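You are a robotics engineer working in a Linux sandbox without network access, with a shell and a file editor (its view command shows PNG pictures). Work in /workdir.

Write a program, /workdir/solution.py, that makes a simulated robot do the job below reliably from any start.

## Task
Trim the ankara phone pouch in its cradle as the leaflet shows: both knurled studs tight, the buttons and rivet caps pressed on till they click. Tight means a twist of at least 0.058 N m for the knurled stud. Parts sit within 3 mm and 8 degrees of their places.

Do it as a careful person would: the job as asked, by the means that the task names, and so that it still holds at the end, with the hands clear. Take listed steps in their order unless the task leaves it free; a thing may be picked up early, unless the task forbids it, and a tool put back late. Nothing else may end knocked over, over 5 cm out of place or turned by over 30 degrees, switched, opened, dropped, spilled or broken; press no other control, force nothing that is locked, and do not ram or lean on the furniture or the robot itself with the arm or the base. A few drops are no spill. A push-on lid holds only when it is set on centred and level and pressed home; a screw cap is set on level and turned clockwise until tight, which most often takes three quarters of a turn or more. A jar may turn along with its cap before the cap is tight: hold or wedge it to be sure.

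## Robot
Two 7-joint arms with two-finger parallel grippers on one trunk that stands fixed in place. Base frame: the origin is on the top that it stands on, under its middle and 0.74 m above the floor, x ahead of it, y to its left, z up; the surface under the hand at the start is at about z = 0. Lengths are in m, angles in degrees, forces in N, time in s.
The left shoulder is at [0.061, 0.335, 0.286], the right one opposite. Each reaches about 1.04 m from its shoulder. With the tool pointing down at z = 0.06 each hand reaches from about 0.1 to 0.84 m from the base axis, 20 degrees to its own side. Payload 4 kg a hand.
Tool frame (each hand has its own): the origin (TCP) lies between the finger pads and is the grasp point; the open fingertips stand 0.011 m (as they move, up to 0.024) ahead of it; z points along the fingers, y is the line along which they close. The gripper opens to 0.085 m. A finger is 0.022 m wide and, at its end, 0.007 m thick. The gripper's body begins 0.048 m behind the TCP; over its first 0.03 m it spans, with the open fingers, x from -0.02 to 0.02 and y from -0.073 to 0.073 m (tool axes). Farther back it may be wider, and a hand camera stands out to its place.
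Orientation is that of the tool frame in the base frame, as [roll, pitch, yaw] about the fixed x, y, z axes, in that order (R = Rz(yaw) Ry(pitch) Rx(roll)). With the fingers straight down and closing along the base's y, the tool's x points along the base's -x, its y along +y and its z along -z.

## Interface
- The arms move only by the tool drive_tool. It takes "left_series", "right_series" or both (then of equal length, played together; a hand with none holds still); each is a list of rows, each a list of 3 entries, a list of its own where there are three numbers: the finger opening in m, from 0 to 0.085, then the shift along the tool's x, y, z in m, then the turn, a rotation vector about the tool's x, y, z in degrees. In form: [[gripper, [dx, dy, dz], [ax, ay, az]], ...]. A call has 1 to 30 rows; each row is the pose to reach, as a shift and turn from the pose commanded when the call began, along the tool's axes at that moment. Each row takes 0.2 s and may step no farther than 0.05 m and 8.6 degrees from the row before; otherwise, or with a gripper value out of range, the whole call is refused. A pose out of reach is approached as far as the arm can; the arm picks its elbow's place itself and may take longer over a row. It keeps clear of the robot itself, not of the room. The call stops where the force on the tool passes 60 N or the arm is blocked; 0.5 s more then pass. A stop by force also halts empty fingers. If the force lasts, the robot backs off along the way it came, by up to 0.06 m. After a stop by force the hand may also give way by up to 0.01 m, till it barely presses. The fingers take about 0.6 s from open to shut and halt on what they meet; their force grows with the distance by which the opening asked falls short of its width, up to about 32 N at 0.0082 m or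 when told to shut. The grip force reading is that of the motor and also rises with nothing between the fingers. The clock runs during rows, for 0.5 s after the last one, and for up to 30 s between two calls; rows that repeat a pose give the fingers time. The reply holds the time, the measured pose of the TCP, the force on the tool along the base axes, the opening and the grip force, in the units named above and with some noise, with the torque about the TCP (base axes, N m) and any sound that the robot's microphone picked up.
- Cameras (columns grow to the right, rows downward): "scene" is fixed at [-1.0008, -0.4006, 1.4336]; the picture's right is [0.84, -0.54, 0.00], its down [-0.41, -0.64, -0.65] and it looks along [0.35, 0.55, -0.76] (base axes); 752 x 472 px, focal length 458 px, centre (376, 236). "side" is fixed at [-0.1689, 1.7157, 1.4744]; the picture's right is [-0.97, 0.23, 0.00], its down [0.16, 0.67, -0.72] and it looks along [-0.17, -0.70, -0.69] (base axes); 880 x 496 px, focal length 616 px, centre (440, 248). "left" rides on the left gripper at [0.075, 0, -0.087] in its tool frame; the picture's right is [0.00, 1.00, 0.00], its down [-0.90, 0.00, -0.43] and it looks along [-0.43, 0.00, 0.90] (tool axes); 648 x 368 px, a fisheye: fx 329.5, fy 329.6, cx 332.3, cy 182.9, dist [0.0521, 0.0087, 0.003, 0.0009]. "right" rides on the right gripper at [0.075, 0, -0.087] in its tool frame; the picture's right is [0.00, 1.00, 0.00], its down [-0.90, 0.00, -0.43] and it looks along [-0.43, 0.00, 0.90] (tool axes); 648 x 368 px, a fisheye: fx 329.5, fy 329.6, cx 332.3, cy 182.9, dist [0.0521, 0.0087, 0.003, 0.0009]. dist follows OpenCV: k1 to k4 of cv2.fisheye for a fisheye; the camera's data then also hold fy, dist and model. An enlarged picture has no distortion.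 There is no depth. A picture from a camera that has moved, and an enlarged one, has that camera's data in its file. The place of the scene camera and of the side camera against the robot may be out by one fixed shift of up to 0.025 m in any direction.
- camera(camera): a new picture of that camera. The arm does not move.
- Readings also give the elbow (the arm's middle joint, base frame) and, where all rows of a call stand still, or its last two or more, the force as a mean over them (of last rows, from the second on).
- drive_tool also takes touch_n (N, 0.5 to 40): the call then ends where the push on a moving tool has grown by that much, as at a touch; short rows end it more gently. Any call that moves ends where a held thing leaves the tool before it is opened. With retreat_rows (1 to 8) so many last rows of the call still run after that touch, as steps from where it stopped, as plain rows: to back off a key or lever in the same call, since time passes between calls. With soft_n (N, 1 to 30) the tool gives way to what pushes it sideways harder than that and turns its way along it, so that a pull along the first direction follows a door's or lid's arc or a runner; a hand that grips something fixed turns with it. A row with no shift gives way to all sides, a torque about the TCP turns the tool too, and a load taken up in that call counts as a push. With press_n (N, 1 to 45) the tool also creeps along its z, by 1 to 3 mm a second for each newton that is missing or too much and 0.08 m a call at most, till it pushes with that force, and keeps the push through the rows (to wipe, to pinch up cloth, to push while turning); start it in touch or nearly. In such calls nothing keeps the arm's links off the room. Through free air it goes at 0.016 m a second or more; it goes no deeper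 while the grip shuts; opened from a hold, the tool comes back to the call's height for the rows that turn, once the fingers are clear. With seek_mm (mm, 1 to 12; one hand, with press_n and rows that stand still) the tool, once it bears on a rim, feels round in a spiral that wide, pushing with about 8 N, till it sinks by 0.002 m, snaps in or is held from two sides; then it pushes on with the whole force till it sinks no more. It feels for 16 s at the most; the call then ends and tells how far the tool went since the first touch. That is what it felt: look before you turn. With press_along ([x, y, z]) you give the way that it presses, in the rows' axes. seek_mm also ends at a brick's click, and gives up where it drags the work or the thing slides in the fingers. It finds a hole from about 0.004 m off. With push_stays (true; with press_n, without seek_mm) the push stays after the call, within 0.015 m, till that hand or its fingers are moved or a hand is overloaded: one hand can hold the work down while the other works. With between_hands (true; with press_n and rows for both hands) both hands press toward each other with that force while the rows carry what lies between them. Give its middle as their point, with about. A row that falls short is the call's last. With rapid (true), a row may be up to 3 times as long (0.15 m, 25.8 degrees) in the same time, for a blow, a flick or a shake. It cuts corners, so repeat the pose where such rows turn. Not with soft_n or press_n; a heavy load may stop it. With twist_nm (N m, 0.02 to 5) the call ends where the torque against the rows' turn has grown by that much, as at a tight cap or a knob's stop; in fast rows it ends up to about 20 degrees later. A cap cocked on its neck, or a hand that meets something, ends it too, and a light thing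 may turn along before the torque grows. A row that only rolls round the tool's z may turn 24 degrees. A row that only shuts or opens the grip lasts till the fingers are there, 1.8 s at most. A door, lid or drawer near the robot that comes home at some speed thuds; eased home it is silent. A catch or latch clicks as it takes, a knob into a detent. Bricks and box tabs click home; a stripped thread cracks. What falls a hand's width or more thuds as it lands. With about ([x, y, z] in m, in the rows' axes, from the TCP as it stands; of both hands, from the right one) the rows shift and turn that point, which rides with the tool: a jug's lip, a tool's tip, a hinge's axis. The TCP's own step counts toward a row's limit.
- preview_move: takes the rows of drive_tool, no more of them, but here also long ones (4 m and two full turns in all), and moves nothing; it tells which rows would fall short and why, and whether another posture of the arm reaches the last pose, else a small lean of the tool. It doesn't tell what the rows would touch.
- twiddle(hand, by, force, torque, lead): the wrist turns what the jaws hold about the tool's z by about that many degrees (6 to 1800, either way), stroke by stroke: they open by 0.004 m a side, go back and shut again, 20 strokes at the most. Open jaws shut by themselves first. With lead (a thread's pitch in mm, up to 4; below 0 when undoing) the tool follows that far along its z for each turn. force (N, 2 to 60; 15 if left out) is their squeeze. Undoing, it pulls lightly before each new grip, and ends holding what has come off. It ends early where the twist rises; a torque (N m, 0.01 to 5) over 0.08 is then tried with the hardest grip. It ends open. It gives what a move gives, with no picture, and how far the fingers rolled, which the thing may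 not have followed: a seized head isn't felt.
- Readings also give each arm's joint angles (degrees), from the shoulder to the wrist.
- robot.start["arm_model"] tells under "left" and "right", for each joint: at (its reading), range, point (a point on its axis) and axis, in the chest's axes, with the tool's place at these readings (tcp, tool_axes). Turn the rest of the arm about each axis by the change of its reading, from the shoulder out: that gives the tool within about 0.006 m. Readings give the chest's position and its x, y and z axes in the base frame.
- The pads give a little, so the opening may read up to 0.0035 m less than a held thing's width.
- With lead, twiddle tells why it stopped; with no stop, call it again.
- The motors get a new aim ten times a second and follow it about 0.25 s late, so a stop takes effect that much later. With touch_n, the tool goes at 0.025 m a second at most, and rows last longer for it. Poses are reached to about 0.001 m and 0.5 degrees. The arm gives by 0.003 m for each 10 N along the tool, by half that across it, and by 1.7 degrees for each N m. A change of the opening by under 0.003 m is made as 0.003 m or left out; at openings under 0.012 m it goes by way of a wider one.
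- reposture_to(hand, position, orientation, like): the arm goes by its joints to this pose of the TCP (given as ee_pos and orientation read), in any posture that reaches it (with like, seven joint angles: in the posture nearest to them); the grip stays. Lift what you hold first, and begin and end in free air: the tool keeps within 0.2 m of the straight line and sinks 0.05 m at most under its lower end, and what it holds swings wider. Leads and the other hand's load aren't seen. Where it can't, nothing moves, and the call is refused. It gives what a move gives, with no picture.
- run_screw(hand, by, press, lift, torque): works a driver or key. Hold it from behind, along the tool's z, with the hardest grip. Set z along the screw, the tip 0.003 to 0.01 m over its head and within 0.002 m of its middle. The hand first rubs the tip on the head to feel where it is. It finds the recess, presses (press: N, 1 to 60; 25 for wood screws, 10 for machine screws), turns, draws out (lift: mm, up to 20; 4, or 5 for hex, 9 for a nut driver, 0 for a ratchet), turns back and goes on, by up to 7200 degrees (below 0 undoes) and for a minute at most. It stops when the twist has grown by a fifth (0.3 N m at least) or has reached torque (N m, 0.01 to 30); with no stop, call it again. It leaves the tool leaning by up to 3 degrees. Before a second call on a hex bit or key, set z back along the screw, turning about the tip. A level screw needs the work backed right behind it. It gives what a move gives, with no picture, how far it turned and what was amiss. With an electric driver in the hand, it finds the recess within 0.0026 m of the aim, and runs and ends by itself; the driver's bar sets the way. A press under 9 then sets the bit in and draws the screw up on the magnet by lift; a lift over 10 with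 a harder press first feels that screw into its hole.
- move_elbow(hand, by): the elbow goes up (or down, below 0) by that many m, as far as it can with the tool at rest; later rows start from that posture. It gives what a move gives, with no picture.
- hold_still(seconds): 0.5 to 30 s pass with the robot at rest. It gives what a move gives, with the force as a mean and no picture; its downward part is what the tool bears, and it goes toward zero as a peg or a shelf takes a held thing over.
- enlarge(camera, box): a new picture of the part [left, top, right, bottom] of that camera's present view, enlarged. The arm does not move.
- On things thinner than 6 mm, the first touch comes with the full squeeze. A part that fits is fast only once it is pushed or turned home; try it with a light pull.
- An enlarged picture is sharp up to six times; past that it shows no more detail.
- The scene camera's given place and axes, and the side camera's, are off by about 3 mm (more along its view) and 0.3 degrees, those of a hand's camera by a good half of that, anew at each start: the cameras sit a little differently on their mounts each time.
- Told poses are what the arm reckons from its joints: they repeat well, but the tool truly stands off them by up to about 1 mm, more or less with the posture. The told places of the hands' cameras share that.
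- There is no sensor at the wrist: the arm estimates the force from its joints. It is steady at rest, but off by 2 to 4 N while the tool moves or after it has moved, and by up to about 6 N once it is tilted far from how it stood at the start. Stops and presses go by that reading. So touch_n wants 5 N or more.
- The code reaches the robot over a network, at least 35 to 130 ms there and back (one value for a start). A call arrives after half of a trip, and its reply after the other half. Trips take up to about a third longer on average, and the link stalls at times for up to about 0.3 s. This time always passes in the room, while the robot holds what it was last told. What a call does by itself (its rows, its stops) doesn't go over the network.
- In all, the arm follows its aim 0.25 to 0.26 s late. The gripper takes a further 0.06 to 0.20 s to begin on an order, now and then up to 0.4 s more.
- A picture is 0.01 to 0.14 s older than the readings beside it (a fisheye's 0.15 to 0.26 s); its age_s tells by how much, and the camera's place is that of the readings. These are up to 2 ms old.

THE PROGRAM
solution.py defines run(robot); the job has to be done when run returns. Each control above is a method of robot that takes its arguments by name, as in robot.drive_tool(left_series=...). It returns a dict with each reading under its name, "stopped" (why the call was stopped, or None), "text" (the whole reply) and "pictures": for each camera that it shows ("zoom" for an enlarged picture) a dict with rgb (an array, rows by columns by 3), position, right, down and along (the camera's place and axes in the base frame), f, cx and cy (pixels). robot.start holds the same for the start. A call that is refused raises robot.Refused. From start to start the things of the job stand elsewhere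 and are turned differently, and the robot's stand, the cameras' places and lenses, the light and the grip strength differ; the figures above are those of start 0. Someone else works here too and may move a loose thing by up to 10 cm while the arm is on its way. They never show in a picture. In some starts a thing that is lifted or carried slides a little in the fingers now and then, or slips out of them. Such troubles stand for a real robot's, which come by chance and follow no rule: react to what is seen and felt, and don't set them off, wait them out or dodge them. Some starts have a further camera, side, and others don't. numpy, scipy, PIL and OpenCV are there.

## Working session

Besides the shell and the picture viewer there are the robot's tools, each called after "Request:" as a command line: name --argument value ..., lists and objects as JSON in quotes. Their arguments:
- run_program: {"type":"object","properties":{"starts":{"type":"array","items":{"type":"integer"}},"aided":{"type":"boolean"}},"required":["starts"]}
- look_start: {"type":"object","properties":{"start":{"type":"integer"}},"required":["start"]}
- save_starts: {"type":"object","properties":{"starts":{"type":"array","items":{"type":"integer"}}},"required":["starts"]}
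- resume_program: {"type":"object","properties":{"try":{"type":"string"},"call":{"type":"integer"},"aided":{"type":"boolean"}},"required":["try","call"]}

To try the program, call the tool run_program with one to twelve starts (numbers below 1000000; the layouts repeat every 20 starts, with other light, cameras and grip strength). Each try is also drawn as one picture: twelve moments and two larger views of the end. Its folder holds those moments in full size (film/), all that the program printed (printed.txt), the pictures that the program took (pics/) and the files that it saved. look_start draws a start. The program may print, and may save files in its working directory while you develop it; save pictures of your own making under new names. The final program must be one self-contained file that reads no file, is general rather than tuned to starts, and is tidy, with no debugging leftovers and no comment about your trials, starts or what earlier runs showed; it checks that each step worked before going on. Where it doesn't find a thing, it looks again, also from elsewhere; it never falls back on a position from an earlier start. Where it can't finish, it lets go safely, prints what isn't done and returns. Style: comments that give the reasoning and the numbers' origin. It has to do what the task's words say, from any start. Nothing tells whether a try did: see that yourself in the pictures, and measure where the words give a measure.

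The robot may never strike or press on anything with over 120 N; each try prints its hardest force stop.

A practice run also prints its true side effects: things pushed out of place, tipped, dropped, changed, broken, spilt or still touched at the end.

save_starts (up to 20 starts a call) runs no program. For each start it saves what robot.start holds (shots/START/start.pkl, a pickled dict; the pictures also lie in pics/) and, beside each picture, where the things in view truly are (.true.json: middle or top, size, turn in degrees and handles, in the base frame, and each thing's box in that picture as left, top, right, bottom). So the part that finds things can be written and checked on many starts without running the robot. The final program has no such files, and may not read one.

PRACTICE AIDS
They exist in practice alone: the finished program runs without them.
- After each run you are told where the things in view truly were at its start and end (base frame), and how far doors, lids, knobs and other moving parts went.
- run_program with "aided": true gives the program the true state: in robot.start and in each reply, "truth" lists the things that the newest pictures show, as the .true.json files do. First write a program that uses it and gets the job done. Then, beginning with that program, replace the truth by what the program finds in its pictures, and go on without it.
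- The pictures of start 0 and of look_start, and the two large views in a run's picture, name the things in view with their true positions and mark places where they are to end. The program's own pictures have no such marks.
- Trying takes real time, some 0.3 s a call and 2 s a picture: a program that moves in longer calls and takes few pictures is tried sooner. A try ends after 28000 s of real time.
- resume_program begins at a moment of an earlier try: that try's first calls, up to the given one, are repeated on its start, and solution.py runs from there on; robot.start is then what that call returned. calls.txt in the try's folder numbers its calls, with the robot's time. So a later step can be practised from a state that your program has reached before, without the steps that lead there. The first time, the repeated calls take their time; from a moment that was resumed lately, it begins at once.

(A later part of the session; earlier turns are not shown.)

```bash
cd /workdir && cat dev/src/40_hand.py dev/src/50_plan.py; cat dev/trace.py dev/build.sh
```

```text
# ------------------------------------------------------------------------------- hands

def attitude(yaw, lean):
    """Tool axes with the fingers down, leaning about the line along which they close.

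    At yaw 0 the camera is on the robot's side; a lean above 0 tips the wrist away from it.
    """
    return turn(Z, yaw) @ turn(Y, lean) @ np.diag([-1.0, 1.0, -1.0])


def fingertip(gap):
    """How far the fingertips stand ahead of the TCP: they swing on links 57.5 mm long."""
    return math.sqrt(0.0575 ** 2 - (gap / 2 - 0.0055) ** 2) - 0.033


@dataclass
class Stance:
    """A pose of the tool.  Its yaw is not wrapped, so it also tells how the wrist is wound."""
    at: np.ndarray
    yaw: float
    lean: float = 0.0

    @property
    def pose(self):
        return Pose(self.at, attitude(self.yaw, self.lean))

    def shifted(self, by):
        return Stance(self.at + by, self.yaw, self.lean)

    def raised(self, z):
        return Stance(np.array([*self.at[:2], z]), self.yaw, self.lean)

    def near(self, other, distance, degrees):
        return (norm(self.at - other.at) < distance
                and math.hypot(self.yaw - other.yaw, self.lean - other.lean) < degrees)

    def toward(self, goal, step, degrees):
        """Stances on the straight way to a goal, no farther apart than the two limits."""
        angle = math.hypot(goal.yaw - self.yaw, goal.lean - self.lean)
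        count = max(1, math.ceil(norm(goal.at - self.at) / step), math.ceil(angle / degrees))
        return [Stance(self.at + (goal.at - self.at) * t, self.yaw + (goal.yaw - self.yaw) * t,
                       self.lean + (goal.lean - self.lean) * t)
                for t in np.arange(1, count + 1) / count]


@dataclass
class Load:
    """A part in the fingers: its pose in the tool's frame and its width between the pads."""
    kind: Kind
    held: Pose
    width: float


class Hand:
    """One arm with its gripper and camera."""

    OPEN = 0.085

    def __init__(self, robot, side):
        self.robot, self.side, self.reply = robot, side, robot.start
        self.mount = Pose(np.zeros(3))
        self.fisheye = View(robot.start["pictures"][side], self.tool, self.mount)
        model = robot.start["arm_model"][side]
        self.shoulder = np.add(robot.start["chest position"], model["point"][1])
        self.roll_sense = np.sign(model["axis"][6][2])      # the two arms are mirror images
        self.gap, self.clicks = self.OPEN, 0
        self.load = None
        # The last joint turns 175 degrees either way, round about these yaws over the board.
        self.easy_yaw = -130.0 if side == "right" else -170.0
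        self.resync()

    def read(self, name):
        return self.reply[f"{self.side}_{name}"]

    @property
    def tool(self):
        axes = Rotation.from_euler("xyz", self.read("orientation"), degrees=True).as_matrix()
        return Pose(np.array(self.read("ee_pos"), float), axes)

    @property
    def lowest(self):
        """The height of the fingertips' lower corner."""
        tip = fingertip(self.read("finger_gap"))
        return self.tool.place([[-11 * MM, 0, tip], [11 * MM, 0, tip]])[:, 2].min()

    def resync(self):
        """Takes the measured pose for the commanded one, from which rows are counted."""
        self.aim = self.tool
        across, along = self.aim.axes[:, 1], self.aim.axes[:, 2]
        yaw = math.degrees(math.atan2(-across[0], across[1]))
        lean = math.degrees(math.atan2(-along @ turn(Z, yaw) @ X, -along[2]))
        # The last joint's reading tells which way round the wrist is wound.
        excess = self.roll(Stance(self.aim.at, yaw, lean)) - self.roll_sense * self.read("joint angles")[6]
        self.stance = Stance(self.aim.at, yaw - 360 * round(excess / 360), lean)

    def wrist(self, stance):
        """The wrist's middle, 0.31 m behind the TCP, as seen from the shoulder."""
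        return stance.pose.place(-0.3095 * Z) - self.shoulder

    def roll(self, stance):
        """About the angle that the last joint has at a stance."""
        x, y, _ = self.wrist(stance)
        return 180 + stance.yaw - math.degrees(math.atan2(y, x))

    def note(self, reply):
        self.reply = reply
        self.clicks += any(sound in str(reply.get("heard")) for sound in ("snap", "click"))
        return reply["stopped"]

    def rows(self, stances):
        steps = [self.aim.inverse() @ stance.pose for stance in stances]
        return [[self.gap, step.at.tolist(),
                 Rotation.from_matrix(step.axes).as_rotvec(degrees=True).tolist()] for step in steps]

    def play(self, stances, **options):
        """Drives through the stances; gives the reason if the robot stopped on the way."""
        for first in range(0, len(stances), 30):
            batch = stances[first:first + 30]
            turning = any((s.yaw, s.lean) != (self.stance.yaw, self.stance.lean) for s in batch)
            stopped = self.note(self.robot.drive_tool(**{self.side + "_series": self.rows(batch)},
                                                      **options))
            if not stopped:
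                self.stance, self.aim = batch[-1], batch[-1].pose
            elif turning:
                self.resync()
                return stopped
            else:
                self.stance = Stance(self.tool.at, self.stance.yaw, self.stance.lean)
                self.aim = self.stance.pose
                return stopped
        return None

    def move(self, *goals, step=0.04, rest=0):
        """Goes through free air; rest rows at the end let the arm settle for a picture."""
        for _ in range(2):
            path = [self.stance]
            for goal in goals:
                if goal is goals[-1] or not goal.near(path[-1], 3 * MM, 0.1):
                    path += path[-1].toward(goal, step, 7.5)
            stopped = self.play(path[1:] + [path[-1]] * rest)
            if stopped:
                raise Trouble(f"the {self.side} arm stopped: {stopped}")
            error = self.tool.inverse() @ self.aim
            if norm(error.at) < 5 * MM and Rotation.from_matrix(error.axes).magnitude() < 0.05:
                return
            # Rows count from the commanded pose, which after a stop is known only to a degree;
            # over a long way that adds up, and a short second move makes it good.
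            self.resync()
            goals = goals[-1:]
            if norm(self.read("wrist_force")) > 12:
                break
        raise Trouble(f"the {self.side} arm fell short of its aim")

    def settle(self, goal, offset=np.zeros(3), tolerance=0.3 * MM):
        """Brings a point that rides on the tool to a goal by the readings.

        The joints come to rest up to 1 mm off their aim, which the readings show.
        """
        for _ in range(3):
            error = goal - self.tool.place(offset)
            if norm(error[:2]) < tolerance and abs(error[2]) < 2 * tolerance:
                return
            self.move(self.stance.shifted(error), step=0.01, rest=1)

    def sink(self, by, step=1.2 * MM, force=6):
        """Goes down until it touches; tells whether it did.  Short rows keep the touch light."""
        goal = self.stance.shifted(-by * Z)
        return self.play(self.stance.toward(goal, step, 7.5), touch_n=force) is not None

    def lift(self, by, step=0.01, rest=0):
        self.move(self.stance.shifted(by * Z), step=step, rest=rest)

    def push(self, force, seconds, **options):
        """Presses straight down, then takes the load off: the arm has given 0.3 mm for each N."""
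        self.play([self.stance] * round(seconds / 0.2), press_n=force,
                  press_along=(-Z @ self.aim.axes).tolist(), **options)
        self.stance = Stance(self.tool.at - 0.3 * MM * force * Z, self.stance.yaw, self.stance.lean)
        self.aim = self.stance.pose
        self.back_off(0.0)

    def back_off(self, by):
        """Rises out of a contact, and counts from where the tool then is."""
        goal = self.stance.raised(self.tool.at[2] + by)
        self.play(self.stance.toward(goal, 0.008, 7.5) + [goal])
        self.stance = Stance(self.tool.at, self.stance.yaw, self.stance.lean)
        self.aim = self.stance.pose

    def set_gap(self, gap):
        self.gap = float(np.clip(gap, 0.0, self.OPEN))
        self.play([self.stance] * 2)

    def holds_load(self):
        """The pads give up to 3.5 mm; empty fingers shut to the 5 mm less that is asked."""
        return bool(self.load) and -4 * MM < self.read("finger_gap") - self.load.width < 3 * MM

    def check_hold(self):
        if not self.holds_load():
            raise Trouble(f"the {self.load.kind.name} is not in the fingers")

    def let_go(self):
        """Opens by 3 mm a side, which also fences in a part that would roll, and rises."""
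        self.set_gap(self.load.width + 6 * MM if self.load else self.read("finger_gap") + 6 * MM)
        self.load = None
        self.back_off(0.02)

    def twiddle(self, **options):
        """Turns what the fingers hold, stroke by stroke; gives the reason if it ended early."""
        stopped = self.note(self.robot.twiddle(hand=self.side, **options))
        self.resync()
        return stopped

    def comfortable(self, stance):
        """Whether the wrist is well inside the 0.243 to 0.73 m from the shoulder that the elbow
        allows, and the last joint well inside its 175 degrees."""
        return 0.265 < norm(self.wrist(stance)) < 0.71 and abs(self.roll(stance)) < 155

    def unwind(self):
        """Goes by the joints to the posture that the arm began in."""
        start, side = self.robot.start, self.side
        self.note(self.robot.reposture_to(hand=side, position=list(start[side + "_ee_pos"]),
                                          orientation=list(start[side + "_orientation"]),
                                          like=list(start[side + "_joint angles"])))
        self.resync()

    def reaches(self, goals):
        """Asks the robot whether it can go through these stances from where it is."""
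        path = [self.stance]
        for goal in goals:
            path += path[-1].toward(goal, 1.0, 100.0)
        try:
            reply = self.robot.preview_move(**{self.side + "_series": self.rows(path[1:])})
        except self.robot.Refused:
            return False
        return "every row is in reach" in reply["text"]

    def picture(self):
        reply = self.robot.camera(camera=self.side)
        return View(reply["pictures"][self.side], self.tool, self.mount)

    def enlarge(self, box):
        reply = self.robot.enlarge(camera=self.side, box=[int(edge) for edge in box])
        return View(reply["pictures"]["zoom"], self.tool, self.mount)

    def look(self, point, radius):
        """An enlarged picture of what lies within a radius of a point."""
        self.fisheye.tool = self.tool
        self.fisheye.remount(self.mount)
        size = np.array(self.fisheye.rgb.shape[1::-1])
        # A box of 108 px is enlarged six times; a smaller one would show no more.
        half = np.clip(radius * self.fisheye.scale(point), 54, 170)
        middle = np.clip(self.fisheye.project(point), 20, size - 20)
        extent = np.minimum(half, np.minimum(middle, size - middle))
        return self.enlarge([*(middle - extent), *(middle + extent)])


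# ---------------------------------------------------------------------------- planning

@dataclass
class Block:
    """An obstacle: a box that stands on the table under a pose."""
    pose: Pose
    half: tuple
    top: float

    def distance(self, points):
        beyond = np.c_[abs(self.pose.local(points)[:, :2]) - self.half, points[:, 2] - self.top]
        return np.linalg.norm(np.maximum(beyond, 0), axis=1) + np.minimum(beyond.max(1), 0)

    def gap_to(self, point):
        """How far beside the box a point is, seen from above."""
        return self.distance(np.array([[*point[:2], -1.0]]))[0]


def block_of(kind, pose):
    points = Pose.level(*pose.at, pose.yaw).local(pose.place(kind.cloud))
    return Block(Pose.level(*pose.at, pose.yaw), tuple(abs(points[:, :2]).max(0)),
                 pose.at[2] + points[:, 2].max())


def fixture_blocks(pouch):
    """The board, the pouch, the six blocks of its cradle and its pins."""
    boxes = [(0, 40, 320, 130, 9), (0, 0, 90, 50, 27)]
    boxes += [(x, y, 20, 4.5, 23) for x in (54, -54) for y in (55, -55)]
    boxes += [(x, 0, 4.5, 30, 23) for x in (95, -95)]
    boxes += [(x, y, 2, 2, 27 + h) for x, y, h in PIN_PLACES + [(53, 35, 13), (53, -35, 13)]]
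    return [Block(pouch @ Pose.level(x * MM, y * MM, 0), (hx * MM, hy * MM), top * MM)
            for x, y, hx, hy, top in boxes]


def gripper_points(gap):
    """Points on the outside of the fingers, and on the body, wrist and camera, in tool axes."""
    tip, inner = fingertip(gap), gap / 2
    fingers = [(x, side * (inner + out * MM), tip - back * MM)
               for back, outs, half in ((0, (0, 3.5, 7), 11), (4, (0, 7), 11), (4, (10,), 6),
                                        (10, (0, 7), 11), (10, (13,), 6), (22, (0, 8, 16), 11))
               for out in outs for x in np.linspace(-half, half, 5) * MM for side in (-1, 1)]
    body = [(x, y, z) for x in (-0.02, 0.02) for y, z in ((-0.073, -0.048), (0.073, -0.048),
                                                          (-inner - 0.025, tip - 0.04),
                                                          (inner + 0.025, tip - 0.04))]
    wrist = [point for z in (-85, -130, -200, -310) for point in circle(50, z, count=8)]
    camera = [(x, y, z) for x, z in ((0.07, -0.072), (0.105, -0.09)) for y in (-0.03, 0.03)]
    return np.array(fingers), np.array(body + wrist + camera)


class Leaflet:
    """The leaflet's easel behind the board: 0.42 m wide, leaning back by 27 degrees."""

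    def __init__(self, views, pouch):
        # Its foot is the line beyond the board where white card begins behind red-brown wood.
        step = 3 * MM
        points = grid(Pose.level(pouch.at[0] + 0.24, pouch.at[1], TABLE_Z), 0.065, 0.45, step)
        plans = [view.plan(points) for view in views]
        total = sum((rgb + 6.0) * shown[..., None] for rgb, shown in plans) + [1.3, 1.0, 1.0]
        wood = np.clip(np.log(total[..., 0] / total[..., 1]), 0, 0.4).astype(np.float32)
        best = -np.inf
        for yaw in range(-12, 13):
            x, y, _ = np.moveaxis(grid(Pose.level(0, 0, 0, -yaw), 0.06, 0.24, step), -1, 0)
            card = (abs(x - 0.006) < 0.006) & (abs(y) < 0.21)
            beside = (abs(x) < 0.012) & (abs(y) < 0.235) & ~card
            score = cv2.filter2D(wood, -1, beside / beside.sum() - card / card.sum(),
                                 borderType=cv2.BORDER_REPLICATE)
            if score.max() > best:
                best = score.max()
                self.foot = Pose(points[np.unravel_index(score.argmax(), score.shape)], turn(Z, yaw))

    def distance(self, points):
        x, y, z = self.foot.local(points).T
        slope = math.radians(27)
        return np.max([z * math.sin(slope) - x * math.cos(slope), abs(y) - 0.215, z - 0.27], axis=0)
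< truncated lines 332-337 >
...let.distance(body).min() - 8 * MM,
               body[:, 2].min() - 0.015)
    for block in blocks:
        if block.top > fingers[:, 2].min() and block.gap_to(stance.at) < 0.09:
            room = min(room, block.distance(fingers).min())
        if block.top > body[:, 2].min() - 0.01:
            # The body's points are few, so each stands for all within 30 mm round it.
            over = body[block.distance(body * [1, 1, 0] - Z) < 0.03, 2]
            room = min(room, over.min(initial=1.0) - block.top - 3 * MM)
    return room


MARGIN = 4 * MM                    # between each open finger and the part


def on_stand(kind, pose):
    return abs(underside(kind, pose) - STAND_Z) < 0.1 * MM


def grip_line(kind, pose):
    """The yaw at which the fingers close on a part rightly, and its period.

    Straps are held across, the tab by its ends and the band across: only so do the fingers
    find room between the parts that are on the pouch by then.  A round part that lies aslant
    is held across its axis, so that leaning the hand rights it.
    """
    if kind.flat:
        x, y, _ = pose.axes[:, 1 if kind is STRAP else 0]
        return math.degrees(math.atan2(-x, y)), 180
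    x, y, _ = pose.axes[:, 2]
    return (math.degrees(math.atan2(y, x)), 180) if math.hypot(x, y) > 0.2 else (pose.yaw, 15)


def grip_yaws(kind, pose, hand):
    first, step = grip_line(kind, pose)
    yaws = hand.easy_yaw + wrap(first - hand.easy_yaw, step) + step * np.arange(-12, 13)
    return [float(yaw) for yaw in yaws if abs(yaw - hand.easy_yaw) < 150]


def grip_width(kind, pose):
    return float(np.ptp(pose.place(kind.cloud) @ turn(Z, grip_line(kind, pose)[0]) @ Y))


def grip_stance(kind, pose, yaw, lean, aside):
    """Where the tool stands to hold a part, by aside off the fingers' middle, and how much
    less deep than wished the fingers then reach down its sides."""
    axes = attitude(yaw, lean)
    # The straps' D-rings are wider than the leather: hold the leather 3 mm away from them.
    middle = pose.place(kind.middle - (3 * MM * X if kind is STRAP else 0.0)) + aside * axes[:, 0]
    # The fingertips go down to the part's underside (a stud's knurl begins 3 mm up), but
    # their lower corner, 11 mm off the middle, stays 1.2 mm over what lies beneath.  Beside a
    # stand it may reach 3 mm under the part, which then still comes onto its pins.
    width = grip_width(kind, pose)
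    wished = kind.middle[2] - 2 * MM * (kind is STUD) + abs(axes[:, 1] @ pose.axes[:, 2]) * width / 2
    floor = underside(kind, pose) - 4.2 * MM * on_stand(kind, pose)
    depth = min(wished, (floor + 1.2 * MM + 11 * MM * abs(axes[2, 0]) - middle[2]) / axes[2, 2])
    return Stance(middle + axes[:, 2] * (depth - fingertip(width)), yaw, lean), depth


def facing(point, yaw, lean, distance):
    """The stance that has a point in the middle of the picture, this far ahead of the TCP."""
    ahead = [0.075 - 0.478 * (distance + 0.087), 0.0, distance]
    return Stance(point - attitude(yaw, lean) @ ahead, yaw, lean)


@dataclass
class Plan:
    cost: float
    hand: Hand
    pick: Stance
    aside: float
    drop: Stance = None
    to_seat: bool = False


class Planner:
    """Weighs the ways to take a part from where it lies to its seat, or to a free spot.

    Costs count about one for each mm of room that is missing or each 4 degrees of lean.
    """

    HOVER = 0.04       # of the fingertips over the board, before a part is laid down

    def __init__(self, kind, pose, pouch, blocks, leaflet, failures):
        self.kind, self.pose, self.pouch = kind, pose, pouch
        self.blocks, self.leaflet, self.failures = blocks, leaflet, failures
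        self.gap = grip_width(kind, pose) + 2 * MARGIN

    def cost(self, hand, stance, wanted):
        if not all(hand.comfortable(s) for s in (stance, stance.shifted(0.07 * Z))):
            return math.inf
        short = max(0.0, wanted - clearance(stance, self.gap, self.blocks, self.leaflet)) / MM
        again = sum(hand is other and stance.near(failed, 0.015, 20) for other, failed in self.failures)
        return short + 0.3 * short ** 2 + ((stance.yaw - hand.easy_yaw) / 130) ** 4 + 6 * again

    def picks(self, hand, lean, aside):
        for yaw in grip_yaws(self.kind, self.pose, hand):
            stance, depth = grip_stance(self.kind, self.pose, yaw, lean, aside)
            if depth > 0.5 * MM:
                shallow = max(0.0, 0.4 * self.kind.middle[2] - depth) / MM
                cost = self.cost(hand, stance, 5 * MM) + abs(aside) / (3 * MM) + shallow
                if cost < 40:
                    yield Plan(cost, hand, stance, aside)

    def to_seat(self, hands, place):
        """Plans with room for the fingers at both ends, as upright as the arm can do it."""
        kind, target, plans = self.kind, place.on(self.pouch), []
        for lean, hand, aside in itertools.product((0, 6, -6, 12, -12, 18, -18, 25, -25), hands,
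                                                   (0.0,) if kind.flat else (0.0, 4 * MM, -4 * MM)):
            leaning = (abs(lean) + 2 * (lean < 0)) / 4
            if plans and leaning > min(plan.cost for plan in plans) + 4:
                break
            ends = {}
            for plan in self.picks(hand, lean, aside):
                held = plan.pick.pose.inverse() @ self.pose
                for yaw in grip_yaws(kind, target, hand):
                    # Straps and the tab have a right way round.
                    if kind in (STRAP, TAB) and (attitude(yaw, lean) @ held.axes)[:, 0] @ target.axes[:, 0] < 0:
                        continue
                    drop = Stance(target.at - attitude(yaw, lean) @ held.at, yaw, lean)
                    if yaw not in ends or kind.flat:
                        ends[yaw] = self.cost(hand, drop.shifted(max(place.loose, 1.5) * MM * Z), 3 * MM)
                    plans.append(replace(plan, drop=drop, to_seat=True, cost=plan.cost + leaning
                                         + ends[yaw] + abs(yaw - plan.pick.yaw) / 300))
        return plans

    def free_spots(self, hand, lean):
        """(cost, stance) over the empty strip of board beyond the pouch, best first."""
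        spots = []
        for along in (-0.06, 0.0, 0.06, -0.13, 0.13):
            spot = np.array([*self.pouch.place([along, 0.112, 0.0])[:2], BOARD_Z + 0.012])
            room = min(block.gap_to(spot) for block in self.blocks if block.top > BOARD_Z + MM)
            crowded = max(0.0, 0.02 + norm(self.kind.size) / 2 - room) / (3 * MM)
            for yaw in hand.easy_yaw + np.arange(-135, 136, 30):
                stance = Stance(spot - attitude(yaw, lean)[:, 2] * fingertip(self.gap), yaw, lean)
                spots.append((crowded + self.cost(hand, stance, 8 * MM),
                              stance.shifted((self.HOVER - 0.012) * Z)))
        return sorted(spots, key=lambda spot: spot[0])

    def to_free_spot(self, hands):
        """Plans that lay a part down as near upright as a change of lean brings it.  The board
        allows about 85 degrees at a time, so a part that is upside down goes by its side."""
        kind, plans = self.kind, []
        asides = (0.0,) if kind.flat else np.array([0, 3, -3, 6, -6]) * MM
        for hand in hands:
            spots = {lean: self.free_spots(hand, lean)[:6:2] for lean in range(-30, 61, 15)}
            for lean, aside in itertools.product((0, 10, -10, 20, -20, 30, -30, 45), asides):
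                for plan in self.picks(hand, lean, aside):
                    held = plan.pick.pose.inverse() @ self.pose
                    for end_lean, ends in spots.items():
                        axes = attitude(0.0, end_lean)
                        tilt = Pose(held.at, axes @ held.axes).tilt
                        corner = axes[2, 2] * fingertip(self.gap) - 11 * MM * abs(axes[2, 0])
                        fall = max(0.0, (held.place(kind.cloud) @ axes[2]).min() - corner)
                        cost = (plan.cost + (abs(lean) + abs(end_lean)) / 30 + fall / (3 * MM)
                                + tilt / 5 + abs(wrap(tilt, 90)) / 5)
                        plans += [replace(plan, cost=cost + more, drop=drop) for more, drop in ends]
        return plans


# ---- development tracing (not part of the final program)
import time as _time, traceback as _tb
_F = open("trace.txt", "w"); _S = dict(n=0, t=0.0, depth=0, truth=[])
def _fmt(v):
    if isinstance(v, Pose):
        return "P(%.1f,%.1f,%.1f y%.1f t%.1f)" % (*(v.at * 1000), v.yaw, math.degrees(math.acos(np.clip(v.axes[2, 2], -1, 1))))
    if isinstance(v, Stance): return "S(%.1f,%.1f,%.1f y%.0f l%.0f)" % (*(v.at * 1000), v.yaw, v.lean)
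    if isinstance(v, Plan): return "Plan(%.1f %s %s %s a%.0f%s)" % (v.cost, v.hand.side, _fmt(v.pick), _fmt(v.drop), v.aside * 1000, "" if v.to_seat else " BENCH")
    if isinstance(v, Hand): return v.side[0].upper()
    if isinstance(v, Kind): return v.name.split()[0]
    if isinstance(v, Place): return v.kind.name.split()[0] + str(v.seat[1])
    if isinstance(v, View): return "V"
    if isinstance(v, np.ndarray): return str(np.round(v * 1000, 1).tolist()) if v.size < 7 else "A"
    if isinstance(v, (float, np.floating)): return "%.4g" % v
    if isinstance(v, (list, tuple)): return "[" + ",".join(_fmt(x) for x in v[:4]) + "]"
    if isinstance(v, Job) or callable(v): return ""
    return str(v)[:40]
def _log(s):
    _F.write("%4d %5.0f %s%s\n" % (_S["n"], _S["t"], " " * _S["depth"], s)); _F.flush()
_move = Hand.move
def _mv(s, *g, **k):
    try: _move(s, *g, **k)
    except Trouble: _log("move failed: aim %s at %s joints %s" % (_fmt(g[-1]), _fmt(s.stance), s.read("joint angles"))); raise
Hand.move = _mv
def _wrap(f, name, extra=None, enter=False):
    def g(*a, **k):
        if enter: _log("> %s %s" % (name, " ".join(_fmt(x) for x in a)))
        _S["depth"] += 1; t0 = _time.process_time()
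        try: r = f(*a, **k)
        except Exception as e:
            _S["depth"] -= 1; _log("!! %s %s: %s" % (name, type(e).__name__, e)); raise
        _S["depth"] -= 1; dt = _time.process_time() - t0
        if not enter or r is not None:
            _log("%s %s -> %s%s%s" % (name, "" if enter else " ".join(_fmt(x) for x in a), _fmt(r), extra(a, r) if extra else "", " cpu%.1f" % dt if dt > 1.5 and not enter else ""))
        return r
    return g
def _truth(a, r):
    ks = [x.kind if isinstance(x, Place) else x for x in a if isinstance(x, (Kind, Place))]
    if not ks: return ""
    key = {"closing": "tab", "pocket": "band"}.get(ks[0].name.split()[0], ks[0].name.split()[0])
    return "  TRUE " + " ".join("%s y%s t%s" % (np.round(np.array(t["centre"]) * 1000).astype(int).tolist(), t["yaw"], t.get("tilt")) for t in _S["truth"] if key in t["name"] and "pouch" not in t["name"]) if _S["truth"] else ""
for _n in ("survey", "calibrate", "fit", "grip", "set_down", "press_home", "screw_home", "inspect", "lay_down", "free_hands", "fasten", "shove"):
    if hasattr(Job, _n): setattr(Job, _n, _wrap(getattr(Job, _n), _n, None, True))
for _n in ("plan", "refit", "height_on_pins"):
    if hasattr(Job, _n): setattr(Job, _n, _wrap(getattr(Job, _n), _n, _truth if _n != "plan" else None))
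Place.on_pins = _wrap(Place.on_pins, "on_pins")
Hand.check_hold = _wrap(Hand.check_hold, "hold", lambda a, r: " gap %.1f F %.0f W %s held %s" % (a[0].read("finger_gap") * 1000, a[0].read("grasp_force"), a[0].read("wrist_force"), _fmt(a[0].load.held.place(a[0].load.kind.middle))))
_loc = Pouch.locate
def _locate(s, v):
    r = _loc(s, v); _S["copy"] or _log("locate %s %s" % (r, _fmt(s.pose))); return r
Pouch.locate = _locate
_wp = Pouch.without_print; _S["copy"] = False
def _wpr(s, v):
    _S["copy"] = True; r = _wp(s, v); _S["copy"] = False; return r
Pouch.without_print = _wpr
_fo = fit_outline
def fit_outline(v, k, p, *free):
    r = _fo(v, k, p, *free); _S.setdefault("q", []).append("%.2f" % r[0]); return r
_log0 = _log
def _log(s):
    q = _S.pop("q", None); _log0(s + (" q=" + ",".join(q[-2:]) if q else ""))
measure = _wrap(measure, "measure", _truth); solve_mount = _wrap(solve_mount, "solve_mount")
seam_fit = _wrap(seam_fit, "seam_fit")
import pickle as _pk
_P = open("views.pkl", "wb")
def _keep(f):
    def g(s, *a):
        v = f(s, *a); _pk.dump((_S["n"], s.side, v.tool.at, v.tool.axes, s.mount.at, s.mount.axes), _P); _P.flush(); return v
    return g
Hand.enlarge, Hand.picture = _keep(Hand.enlarge), _keep(Hand.picture)
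_cal = Job.calibrate
def _calib(s, h):
    _cal(s, h); p = s.pouch
    _pk.dump(dict(marks=p.marks, looks=p.looks.astype(np.uint8), print=p.print.astype(np.float16), foot=(s.leaflet.foot.at, s.leaflet.foot.axes),
                  mounts={h.side: (h.mount.at, h.mount.axes) for h in s.hands}), open("state.pkl", "wb"))
Job.calibrate = _calib
_settle = Hand.settle
def _st(s, goal, offset=np.zeros(3), **k):
    n = _S["n"]; es = [goal - s.tool.place(offset)]; mv = s.move
    def move(*a, **kk): mv(*a, **kk); es.append(goal - s.tool.place(offset))
    s.move = move
    try: _settle(s, goal, offset, **k)
    finally: del s.move
    if norm(es[-1][:2]) > 0.0005 or _S["n"] - n > 2: _log("settle %s %s" % (s.side[0], " ".join(_fmt(e) for e in es)))
Hand.settle = _st
class _Robot:
    def __init__(s, r): s._r, s.start, s.Refused = r, r.start, r.Refused
    def __getattr__(s, name):
        def call(**k):
            _S["n"] += 1
            r = getattr(s._r, name)(**k); _S["t"] = r.get("t", _S["t"])
            if r.get("truth"):
                names = {t["name"] for t in r["truth"]}
                _S["truth"] = list(r["truth"]) + [t for t in _S["truth"] if t["name"] not in names]
            side = k.get("hand") or ("left" if "left_series" in k else "right")
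            if name == "preview_move":
                if "every row is in reach" not in r["text"]: _log("preview: " + r["text"][:130].replace("\n", " "))
            elif name == "twiddle" or r.get("heard") or "press_n" in k or (r.get("stopped") and "touch_n" not in k):
                _log("%s %s z=%s F=%s heard=%s rolled=%s stop=%s" % (name, {x: k[x] for x in k if "series" not in x and x != "hand"}, r.get(side + "_ee_pos"), r.get(side + "_wrist_force"), r.get("heard"), r.get("fingers rolled"), str(r.get("stopped"))[:90]))
            return r
        return call
_survey = Job.survey
def _sv(s, *a):
    _survey(s, *a)
    for k, ps in s.loose.items():
        if ps: _log("  loose %s %s%s" % (_fmt(k), " ".join("(%.0f,%.0f)" % tuple(p.at[:2] * 1000) for p in ps), _truth([k], 0)))
Job.survey = _sv
_run = run
_print = print
def print(*a): _log("PRINT " + " ".join(map(str, a))); _print(" ".join(map(str, a))[:70])
def run(robot):
    try: globals().get("_experiment", _run)(_Robot(robot))
    except Exception: _log(_tb.format_exc()); print("CRASH")
#!/bin/bash
# usage: dev/build.sh [extra.py]  -> solution.py (extra is appended, for experiments)
cd /workdir && cat dev/src/*.py $1 > solution.py && cat dev/src/*.py > dev/sol.py
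```

```bash
cd /workdir && ls runs | tail -20 && cat dev/rp.py dev/sheet.py dev/t_meas.py
```

```text
013_start2
013_start4
013_start7
013_start8
013_start9
014_start15
014_start4
015_start0
015_start1
015_start11
015_start12
015_start18
015_start2
015_start3
015_start4
015_start5
015_start6
015_start7
015_start8
016_start8
"""Views from a run's saved pictures."""
import sys,glob,json,os,pickle;sys.path.insert(0,'/workdir/dev')
import numpy as np, cv2, ds
from sol import *
from PIL import Image
_s=pickle.load(open('/workdir/shots/0/start.pkl','rb'))
def _told(p): return Pose(np.array(p['position'],float),np.array([p[n] for n in ('right','down','along')],float).T)
KN={'strap loop':STRAP,'tab':TAB,'band':BAND,'stud':STUD,'large':LARGE,'white':WHITE,'orange cov':ORANGE,'green cov':GREEN,'rivet':CAP}
def pic(run,n):
    f=[f for f in glob.glob(f'/workdir/runs/{run}/pics/{n:03d}_*.png') if 'scene' not in f and 'side' not in f][0]
    p=json.load(open(f[:-4]+'.json'));p['rgb']=np.array(Image.open(f).convert('RGB'));return p
def numbers(run): return sorted({int(os.path.basename(f)[:3]) for f in glob.glob(f'/workdir/runs/{run}/pics/*.png')})
def view(run,n,mount=None):
    p=pic(run,n)
    rel=Pose(np.array([0.075,0,-0.087]),np.array([[0,1,0],[-0.902,0,-0.431],[-0.431,0,0.902]]).T)
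    tool=_told(p)@rel.inverse()
    return View(p,tool,mount or Pose(np.zeros(3)))
def truth0(k):
    T={}
    for f in glob.glob(f'/workdir/shots/{k%20}/pics/*.true.json'):
        d=json.load(open(f))
        for t in (d if isinstance(d,list) else d['things']): T[(t['name'],tuple(t['centre']))]=t
    return list(T.values())
class Run:
    """Exact views of a traced run, by call number."""
    def __init__(s,name):
        import pn
        s.dir,calls,pics=pn.table(name); s.name=os.path.basename(s.dir); s.pic=dict(zip(calls[-len(pics):],pics)); s.rec={}
        f=open(s.dir+'/views.pkl','rb')
        while True:
            try: r=pickle.load(f)
            except EOFError: break
            s.rec[r[0]]=r
        s.trace=open(s.dir+'/trace.txt',errors='ignore').read().splitlines()
    def view(s,call):
        c=max(x for x in s.rec if x<=call); r=s.rec[c]
        return View(pic(s.name,s.pic[c]),Pose(r[2],r[3]),Pose(r[4],r[5]))
    def pouch(s,pose):
        st=pickle.load(open(s.dir+'/state.pkl','rb')); p=Pouch(pose)
        p.marks,p.looks,p.print=st['marks'],st['looks'].astype(np.float32),st['print'].astype(np.float32); return p
import sys; sys.path.insert(0,'/workdir/dev')
from rp import *
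from PIL import ImageDraw
def sheet(items,cols,size):
    W=Image.new('RGB',(size*cols,size*((len(items)+cols-1)//cols)))
    for k,(run,c) in enumerate(items):
        im=Image.fromarray(Run(run).view(c).rgb).rotate(180); im.thumbnail((size,size),Image.LANCZOS)
        ImageDraw.Draw(im).text((4,4),f'{run} {c}',fill=(255,255,0)); W.paste(im,(k%cols*size,k//cols*size))
    W.save('/workdir/view/a.png')
if __name__=='__main__':
    sheet([(a.split(':')[0],int(a.split(':')[1])) for a in sys.argv[3:]],int(sys.argv[1]),int(sys.argv[2]))
"""Replays the inspections of traced runs: python3 dev/t_meas.py RUNGLOB [all]"""
import sys,re,glob; sys.path.insert(0,'/workdir/dev')
from rp import *
import sol
K={'pocket':BAND,'strap':STRAP,'closing':TAB,'knurled':STUD,'large':LARGE,'white':WHITE,'orange':ORANGE,'green':GREEN,'rivet':CAP}
Q={}
for fn in('resting_fits','leaning_fits'):
    def w(*a,f=getattr(sol,fn),fn=fn):
        Q[fn]=f(*a); return Q[fn]
    setattr(sol,fn,w)
for d in sorted(glob.glob('/workdir/runs/'+sys.argv[1])):
    R=Run(os.path.basename(d))
    for l in R.trace:
        g=re.match(r'\s*(\d+)\s+\d+\s+measure \S+ \S+ (\w+) \[(.*?)\] -> (P\(.*? t([\d.]+)\)|None)',l)
        if not g or (len(sys.argv)<3 and (g[5] in('0.0',None) or g[2]=='rivet')): continue
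        c=int(g[1]); cs=sorted(x for x in R.rec if x<=c)[-2:]; vs=[R.view(x) for x in cs]; kind=K[g[2]]
        near=np.array(eval(g[3]))*MM; p=sol.measure(vs,vs,kind,near)
        pa=[v.patches(kind.colour,near) for v in vs]
        print(d[-8:],c,g[2],g[4],'now',p and ((p.at*1000).round(1),round(p.tilt,1)),' '.join('%s %s'%(n[:4],[(round(s,2),round(colour_verdict(pa,kind,q),2),round(q.at[2]*1000,1),round(q.tilt)) for s,q in sorted(Q[n],key=lambda t:-t[0])[:2]]) for n in Q).replace('np.float64',''))
```

```bash
cd /workdir && grep -a -n "> fit pocket" runs/015_start2/trace.txt | head -2; awk '/> fit pocket/{f=1} f' runs/015_start2/trace.txt | cut -c1-190 | head -90
```

```text
(no output)
```

```bash
cd /workdir && grep -a "> fit" runs/015_start2/trace.txt; awk '/> fit +pocket/{f=1} f' runs/015_start2/trace.txt | cut -c1-170 | head -100
```

```text
  46    70 > fit  strap35 q=0.64,0.62
  72   104 > fit  strap-35
 100   140 > fit  knurled35
 180   421 > fit  knurled-35
 250   680 > fit  closing0
 289   737 > fit  large0
 326   795 > fit  white31
 362   850 > fit  orange0
 402   905 > fit  green-31
 434   957 > fit  pocket0
 459   990 > fit  rivet34
 500  1050 > fit  rivet-34
 434   957 > fit  pocket0
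 434   957  > inspect  pocket [376.5, 341.5, 21.0]
 440   966   measure [V,V] [V,V] pocket [376.5, 341.5, 21.0] -> P(375.9,342.3,17.0 y89.8 t0.0)  TRUE [376, 341, 19] y-90.0 t0 cpu2.6 q=0.37,0.28
 440   966  inspect  -> P(375.9,342.3,17.0 y89.8 t0.0)
 441   966  plan  pocket0 P(375.9,342.3,17.0 y89.8 t0.0) -> Plan(4.4 left S(375.9,342.3,38.4 y-180 l0) S(299.3,210.1,48.2 y-180 l0) a0)
 441   966  > grip  Plan(4.4 left S(375.9,342.3,38.4 y-180 l0) S(299.3,210.1,48.2 y-180 l0) a0) pocket P(375.9,342.3,17.0 y89.8 t0.0)
 443   972   refit  L pocket P(375.9,342.3,17.0 y89.8 t0.0) 0.0045 -> P(375.9,342.3,17.0 y89.8 t0.0)  TRUE [376, 341, 19] y-90.0 t0 q=0.70
 446   976   hold L -> None gap 48.0 F 11 W [0.2, 0.4, -1.0] held [0.1, 0.0, 18.9]
 447   976   refit  L pocket P(375.9,342.2,17.0 y89.8 t0.0) 0.002 -> P(375.8,343.4,17.0 y89.8 t0.0)  TRUE [376, 342, 20] y-90.0 t2 q=0.69
 448   977  > set_down  L pocket0 S(299.3,210.1,48.2 y-180 l0)
 449   981   hold L -> None gap 48.0 F 12 W [0.2, 0.1, 0.7] held [0.0, -1.2, 18.9]
 450   981   locate True P(300.2,154.4,27.0 y-90.1 t0.0)
 451   981   refit  L pocket P(299.0,211.8,40.9 y89.8 t0.0) 0.0025 -> P(299.1,211.7,40.9 y89.6 t0.0)  TRUE [299, 210, 43] y-90.0 t2 q=0.53
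 453   986   hold L -> None gap 48.0 F 11 W [-0.5, 0.2, 0.3] held [0.1, -1.1, 18.9]
 453   986   on_pins pocket0 0.0001919 -> True
 455   988  > fasten  pocket0 L
 458   990    locate True P(300.0,154.2,27.5 y-89.9 t0.0)
 459   990    seam_fit V pocket P(299.9,212.2,27.5 y-89.9 t0.0) -> 0.2352
 459   990   height_on_pins  L pocket0 -> 0  TRUE [300, 210, 29] y-90.0 t0
 459   990   on_pins pocket0 0 -> True
 459   990 > fit  rivet34
 459   990  > inspect  rivet [351.0, 415.0, 21.0]
 464   996   measure [V,V] [V,V] rivet [351.0, 415.0, 21.0] -> P(350.8,417.1,17.0 y0.0 t0.0)  TRUE [406, 416, 21] y-90.0 t0 [351, 416, 21] y-90.0 t0 cpu3.7 q=0.10,0.16
 464   996  inspect  -> P(350.8,417.1,17.0 y0.0 t0.0)
 465   996  plan  rivet34 P(350.8,417.1,17.0 y0.0 t0.0) -> Plan(0.0 left S(350.8,417.1,41.5 y-165 l0) S(333.9,212.2,55.9 y-165 l0) a0)
 465   996  > grip  Plan(0.0 left S(350.8,417.1,41.5 y-165 l0) S(333.9,212.2,55.9 y-165 l0) a0) rivet P(350.8,417.1,17.0 y0.0 t0.0)
 467  1003   refit  L rivet P(350.8,417.1,17.0 y0.0 t0.0) 0.0045 -> P(351.0,417.3,17.0 y0.0 t0.0)  TRUE [406, 416, 21] y-90.0 t0 [351, 416, 21] y-90.0 t0 q=0.88
 472  1009   hold L -> None gap 13.6 F 17 W [-0.9, -0.3, -1.8] held [0.1, -0.0, 20.1]
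 473  1009   refit  L rivet P(351.0,417.2,17.0 y-0.0 t0.0) 0.002 -> P(350.5,418.2,17.0 y-0.0 t0.0)  TRUE [406, 416, 21] y-90.0 t0 [351, 417, 22] y-91.0 t0 q=0.68
 474  1011  > set_down  L rivet34 S(333.9,212.2,55.9 y-165 l0)
 475  1014   hold L -> None gap 13.6 F 16 W [-1.0, 1.2, -0.3] held [-0.1, -1.1, 20.1]
 476  1014   locate True P(299.4,154.4,27.4 y-90.4 t0.0)
 477  1014   refit  L rivet P(333.5,213.0,41.6 y0.1 t0.4) 0.0025 -> P(332.0,212.6,41.6 y0.1 t0.4)  TRUE [406, 416, 21] y-90.0 t0 [334, 211, 46] y-91.0 t0 q=0.71
 481  1020   hold L -> None gap 13.6 F 17 W [-1.1, 0.0, -0.6] held [-1.6, -1.1, 20.1]
 481  1020   on_pins rivet34 0.00463 -> False
 482  1021   hold L -> None gap 13.6 F 17 W [0.8, 0.9, -0.5] held [-1.6, -1.1, 20.1]
 483  1021   locate True P(299.9,154.4,27.3 y-90.4 t0.0)
 484  1021   refit  L rivet P(334.0,212.1,41.6 y0.1 t0.4) 0.0025 -> P(334.2,212.0,41.6 y0.1 t0.4)  TRUE [406, 416, 21] y-90.0 t0 [335, 211, 46] y-91.0 t0 q=0.64
 486  1024   hold L -> None gap 13.6 F 17 W [-1.1, -0.4, 0.5] held [-1.5, -1.0, 20.1]
 486  1024   on_pins rivet34 0.004612 -> False
 487  1034   drive_tool {'press_n': 12, 'press_along': [0.0, 0.0, 0.9999999999999998], 'seek_mm': 3} z=[0.3311, 0.2082, 0.0552] F=[0.0, 0.7, 0.2] heard=None rolled=None s
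 488  1035   on_pins rivet34 0.002807 -> True
 490  1037  > fasten  rivet34 L
 493  1039    locate True P(297.1,150.8,27.3 y-89.6 t0.0)
 494  1039   height_on_pins  L rivet34 -> 0.003555  TRUE [403, 415, 21] y-90.0 t0 [330, 207, 37] y-92.0 t0 q=0.65
 494  1039   on_pins rivet34 0.003555 -> True
 494  1039   > press_home  L rivet34
 498  1047    drive_tool {'press_n': 25, 'press_along': [0.0, 0.0, 0.9999999999999998]} z=[0.3311, 0.2092, 0.0632] F=[-2.7, 0.9, 24.5] heard=snap rolled=None stop=None
 500  1050 > fit  rivet-34
 500  1050  > inspect  rivet [406.5, 416.5, 21.0]
 505  1055   measure [V,V] [V,V] rivet [406.5, 416.5, 21.0] -> P(403.4,416.0,17.0 y0.0 t0.0)  TRUE [403, 415, 21] y-90.0 t0 [331, 207, 35] y-92.0 t0 cpu3.6 q=0.19,0.20
 505  1055  inspect  -> P(403.4,416.0,17.0 y0.0 t0.0)
 506  1055  plan  rivet-34 P(403.4,416.0,17.0 y0.0 t0.0) -> Plan(2.5 left S(404.4,414.2,41.4 y-240 l-6) S(262.7,206.5,55.7 y-270 l-6) a0)
 506  1055  > grip  Plan(2.5 left S(404.4,414.2,41.4 y-240 l-6) S(262.7,206.5,55.7 y-270 l-6) a0) rivet P(403.4,416.0,17.0 y0.0 t0.0)
 508  1064   refit  L rivet P(403.4,416.0,17.0 y0.0 t0.0) 0.0045 -> P(403.4,416.8,17.0 y0.0 t0.0)  TRUE [403, 415, 21] y-90.0 t0 [331, 207, 35] y-92.0 t0 q=0.85
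 512  1069   hold L -> None gap 13.6 F 17 W [-2.9, 0.3, 0.9] held [-0.1, -0.0, 20.4]
 513  1069   refit  L rivet P(403.2,416.7,17.0 y-0.0 t0.0) 0.002 -> P(403.7,417.8,17.0 y-0.0 t0.0)  TRUE [404, 416, 22] y-84.0 t3 [331, 207, 35] y-92.0 t0 q=0.58
 514  1070  > set_down  L rivet-34 S(262.7,206.5,55.7 y-270 l-6)
 515  1075   hold L -> None gap 13.6 F 17 W [-0.6, 1.5, -0.8] held [-0.8, -0.9, 20.5]
 516  1075   locate True P(297.6,150.6,26.8 y-89.8 t0.0)
 517  1075   refit  L rivet P(263.2,209.1,40.5 y-29.3 t0.4) 0.0025 -> P(262.5,210.5,40.5 y-29.3 t0.4)  TRUE [262, 207, 45] y-113.0 t3 [331, 207, 35] y-92.0 t0 q=0.55
 521  1080   settle l [-0.5, 0.3, -0.2] [0.4, 0.1, -0.1] [-0.1, -0.4, 0.0] [0.0, -0.4, -0.1]
 522  1081   hold L -> None gap 13.6 F 17 W [-0.9, 1.1, 0.5] held [-2.2, -0.3, 20.6]
 522  1081   on_pins rivet-34 0.004295 -> False
 523  1082   hold L -> None gap 13.6 F 17 W [-1.0, 0.1, -1.0] held [-2.2, -0.3, 20.6]
 524  1082   locate True P(297.6,150.4,27.2 y-89.4 t0.0)
 525  1082   refit  L rivet P(263.1,208.8,40.3 y-29.3 t0.4) 0.0025 -> P(263.4,207.8,40.3 y-29.3 t0.4)  TRUE [263, 206, 45] y-112.0 t2 [331, 207, 35] y-92.0 t0 q=0.58
 529  1087   settle l [-0.1, 0.3, -0.2] [-0.3, 0.3, -0.3] [-0.2, -0.5, -0.3] [0.6, 0.2, -0.4]
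 530  1088   hold L -> None gap 13.6 F 17 W [-1.3, 0.6, 0.0] held [-1.1, -0.5, 20.5]
 530  1088   on_pins rivet-34 0.004786 -> False
 531  1106   drive_tool {'press_n': 12, 'press_along': [0.10452846326765344, 0.0, 0.994521895368273], 'seek_mm': 3} z=[0.2614, 0.207, 0.0558] F=[-3.2, -1.8, 10.6] heard=N
 532  1108   on_pins rivet-34 0.0009778 -> True
 534  1110  > fasten  rivet-34 L
 539  1120    locate True P(295.7,150.9,27.4 y-90.2 t0.0)
 540  1120   height_on_pins  R rivet-34 -> 0.002449  TRUE [262, 209, 37] y-111.0 t0 [330, 209, 35] y-92.0 t0 q=0.63
 540  1120   on_pins rivet-34 0.002449 -> True
 540  1120   > press_home  R rivet-34
 545  1130    drive_tool {'press_n': 25, 'press_along': [0.0, 0.0, 1.0]} z=[0.2619, 0.2088, 0.063] F=[-1.6, -8.3, 25.4] heard=snap rolled=None stop=None
 547  1132 > free_hands 
 550  1139 PRINT The pouch is trimmed.
```

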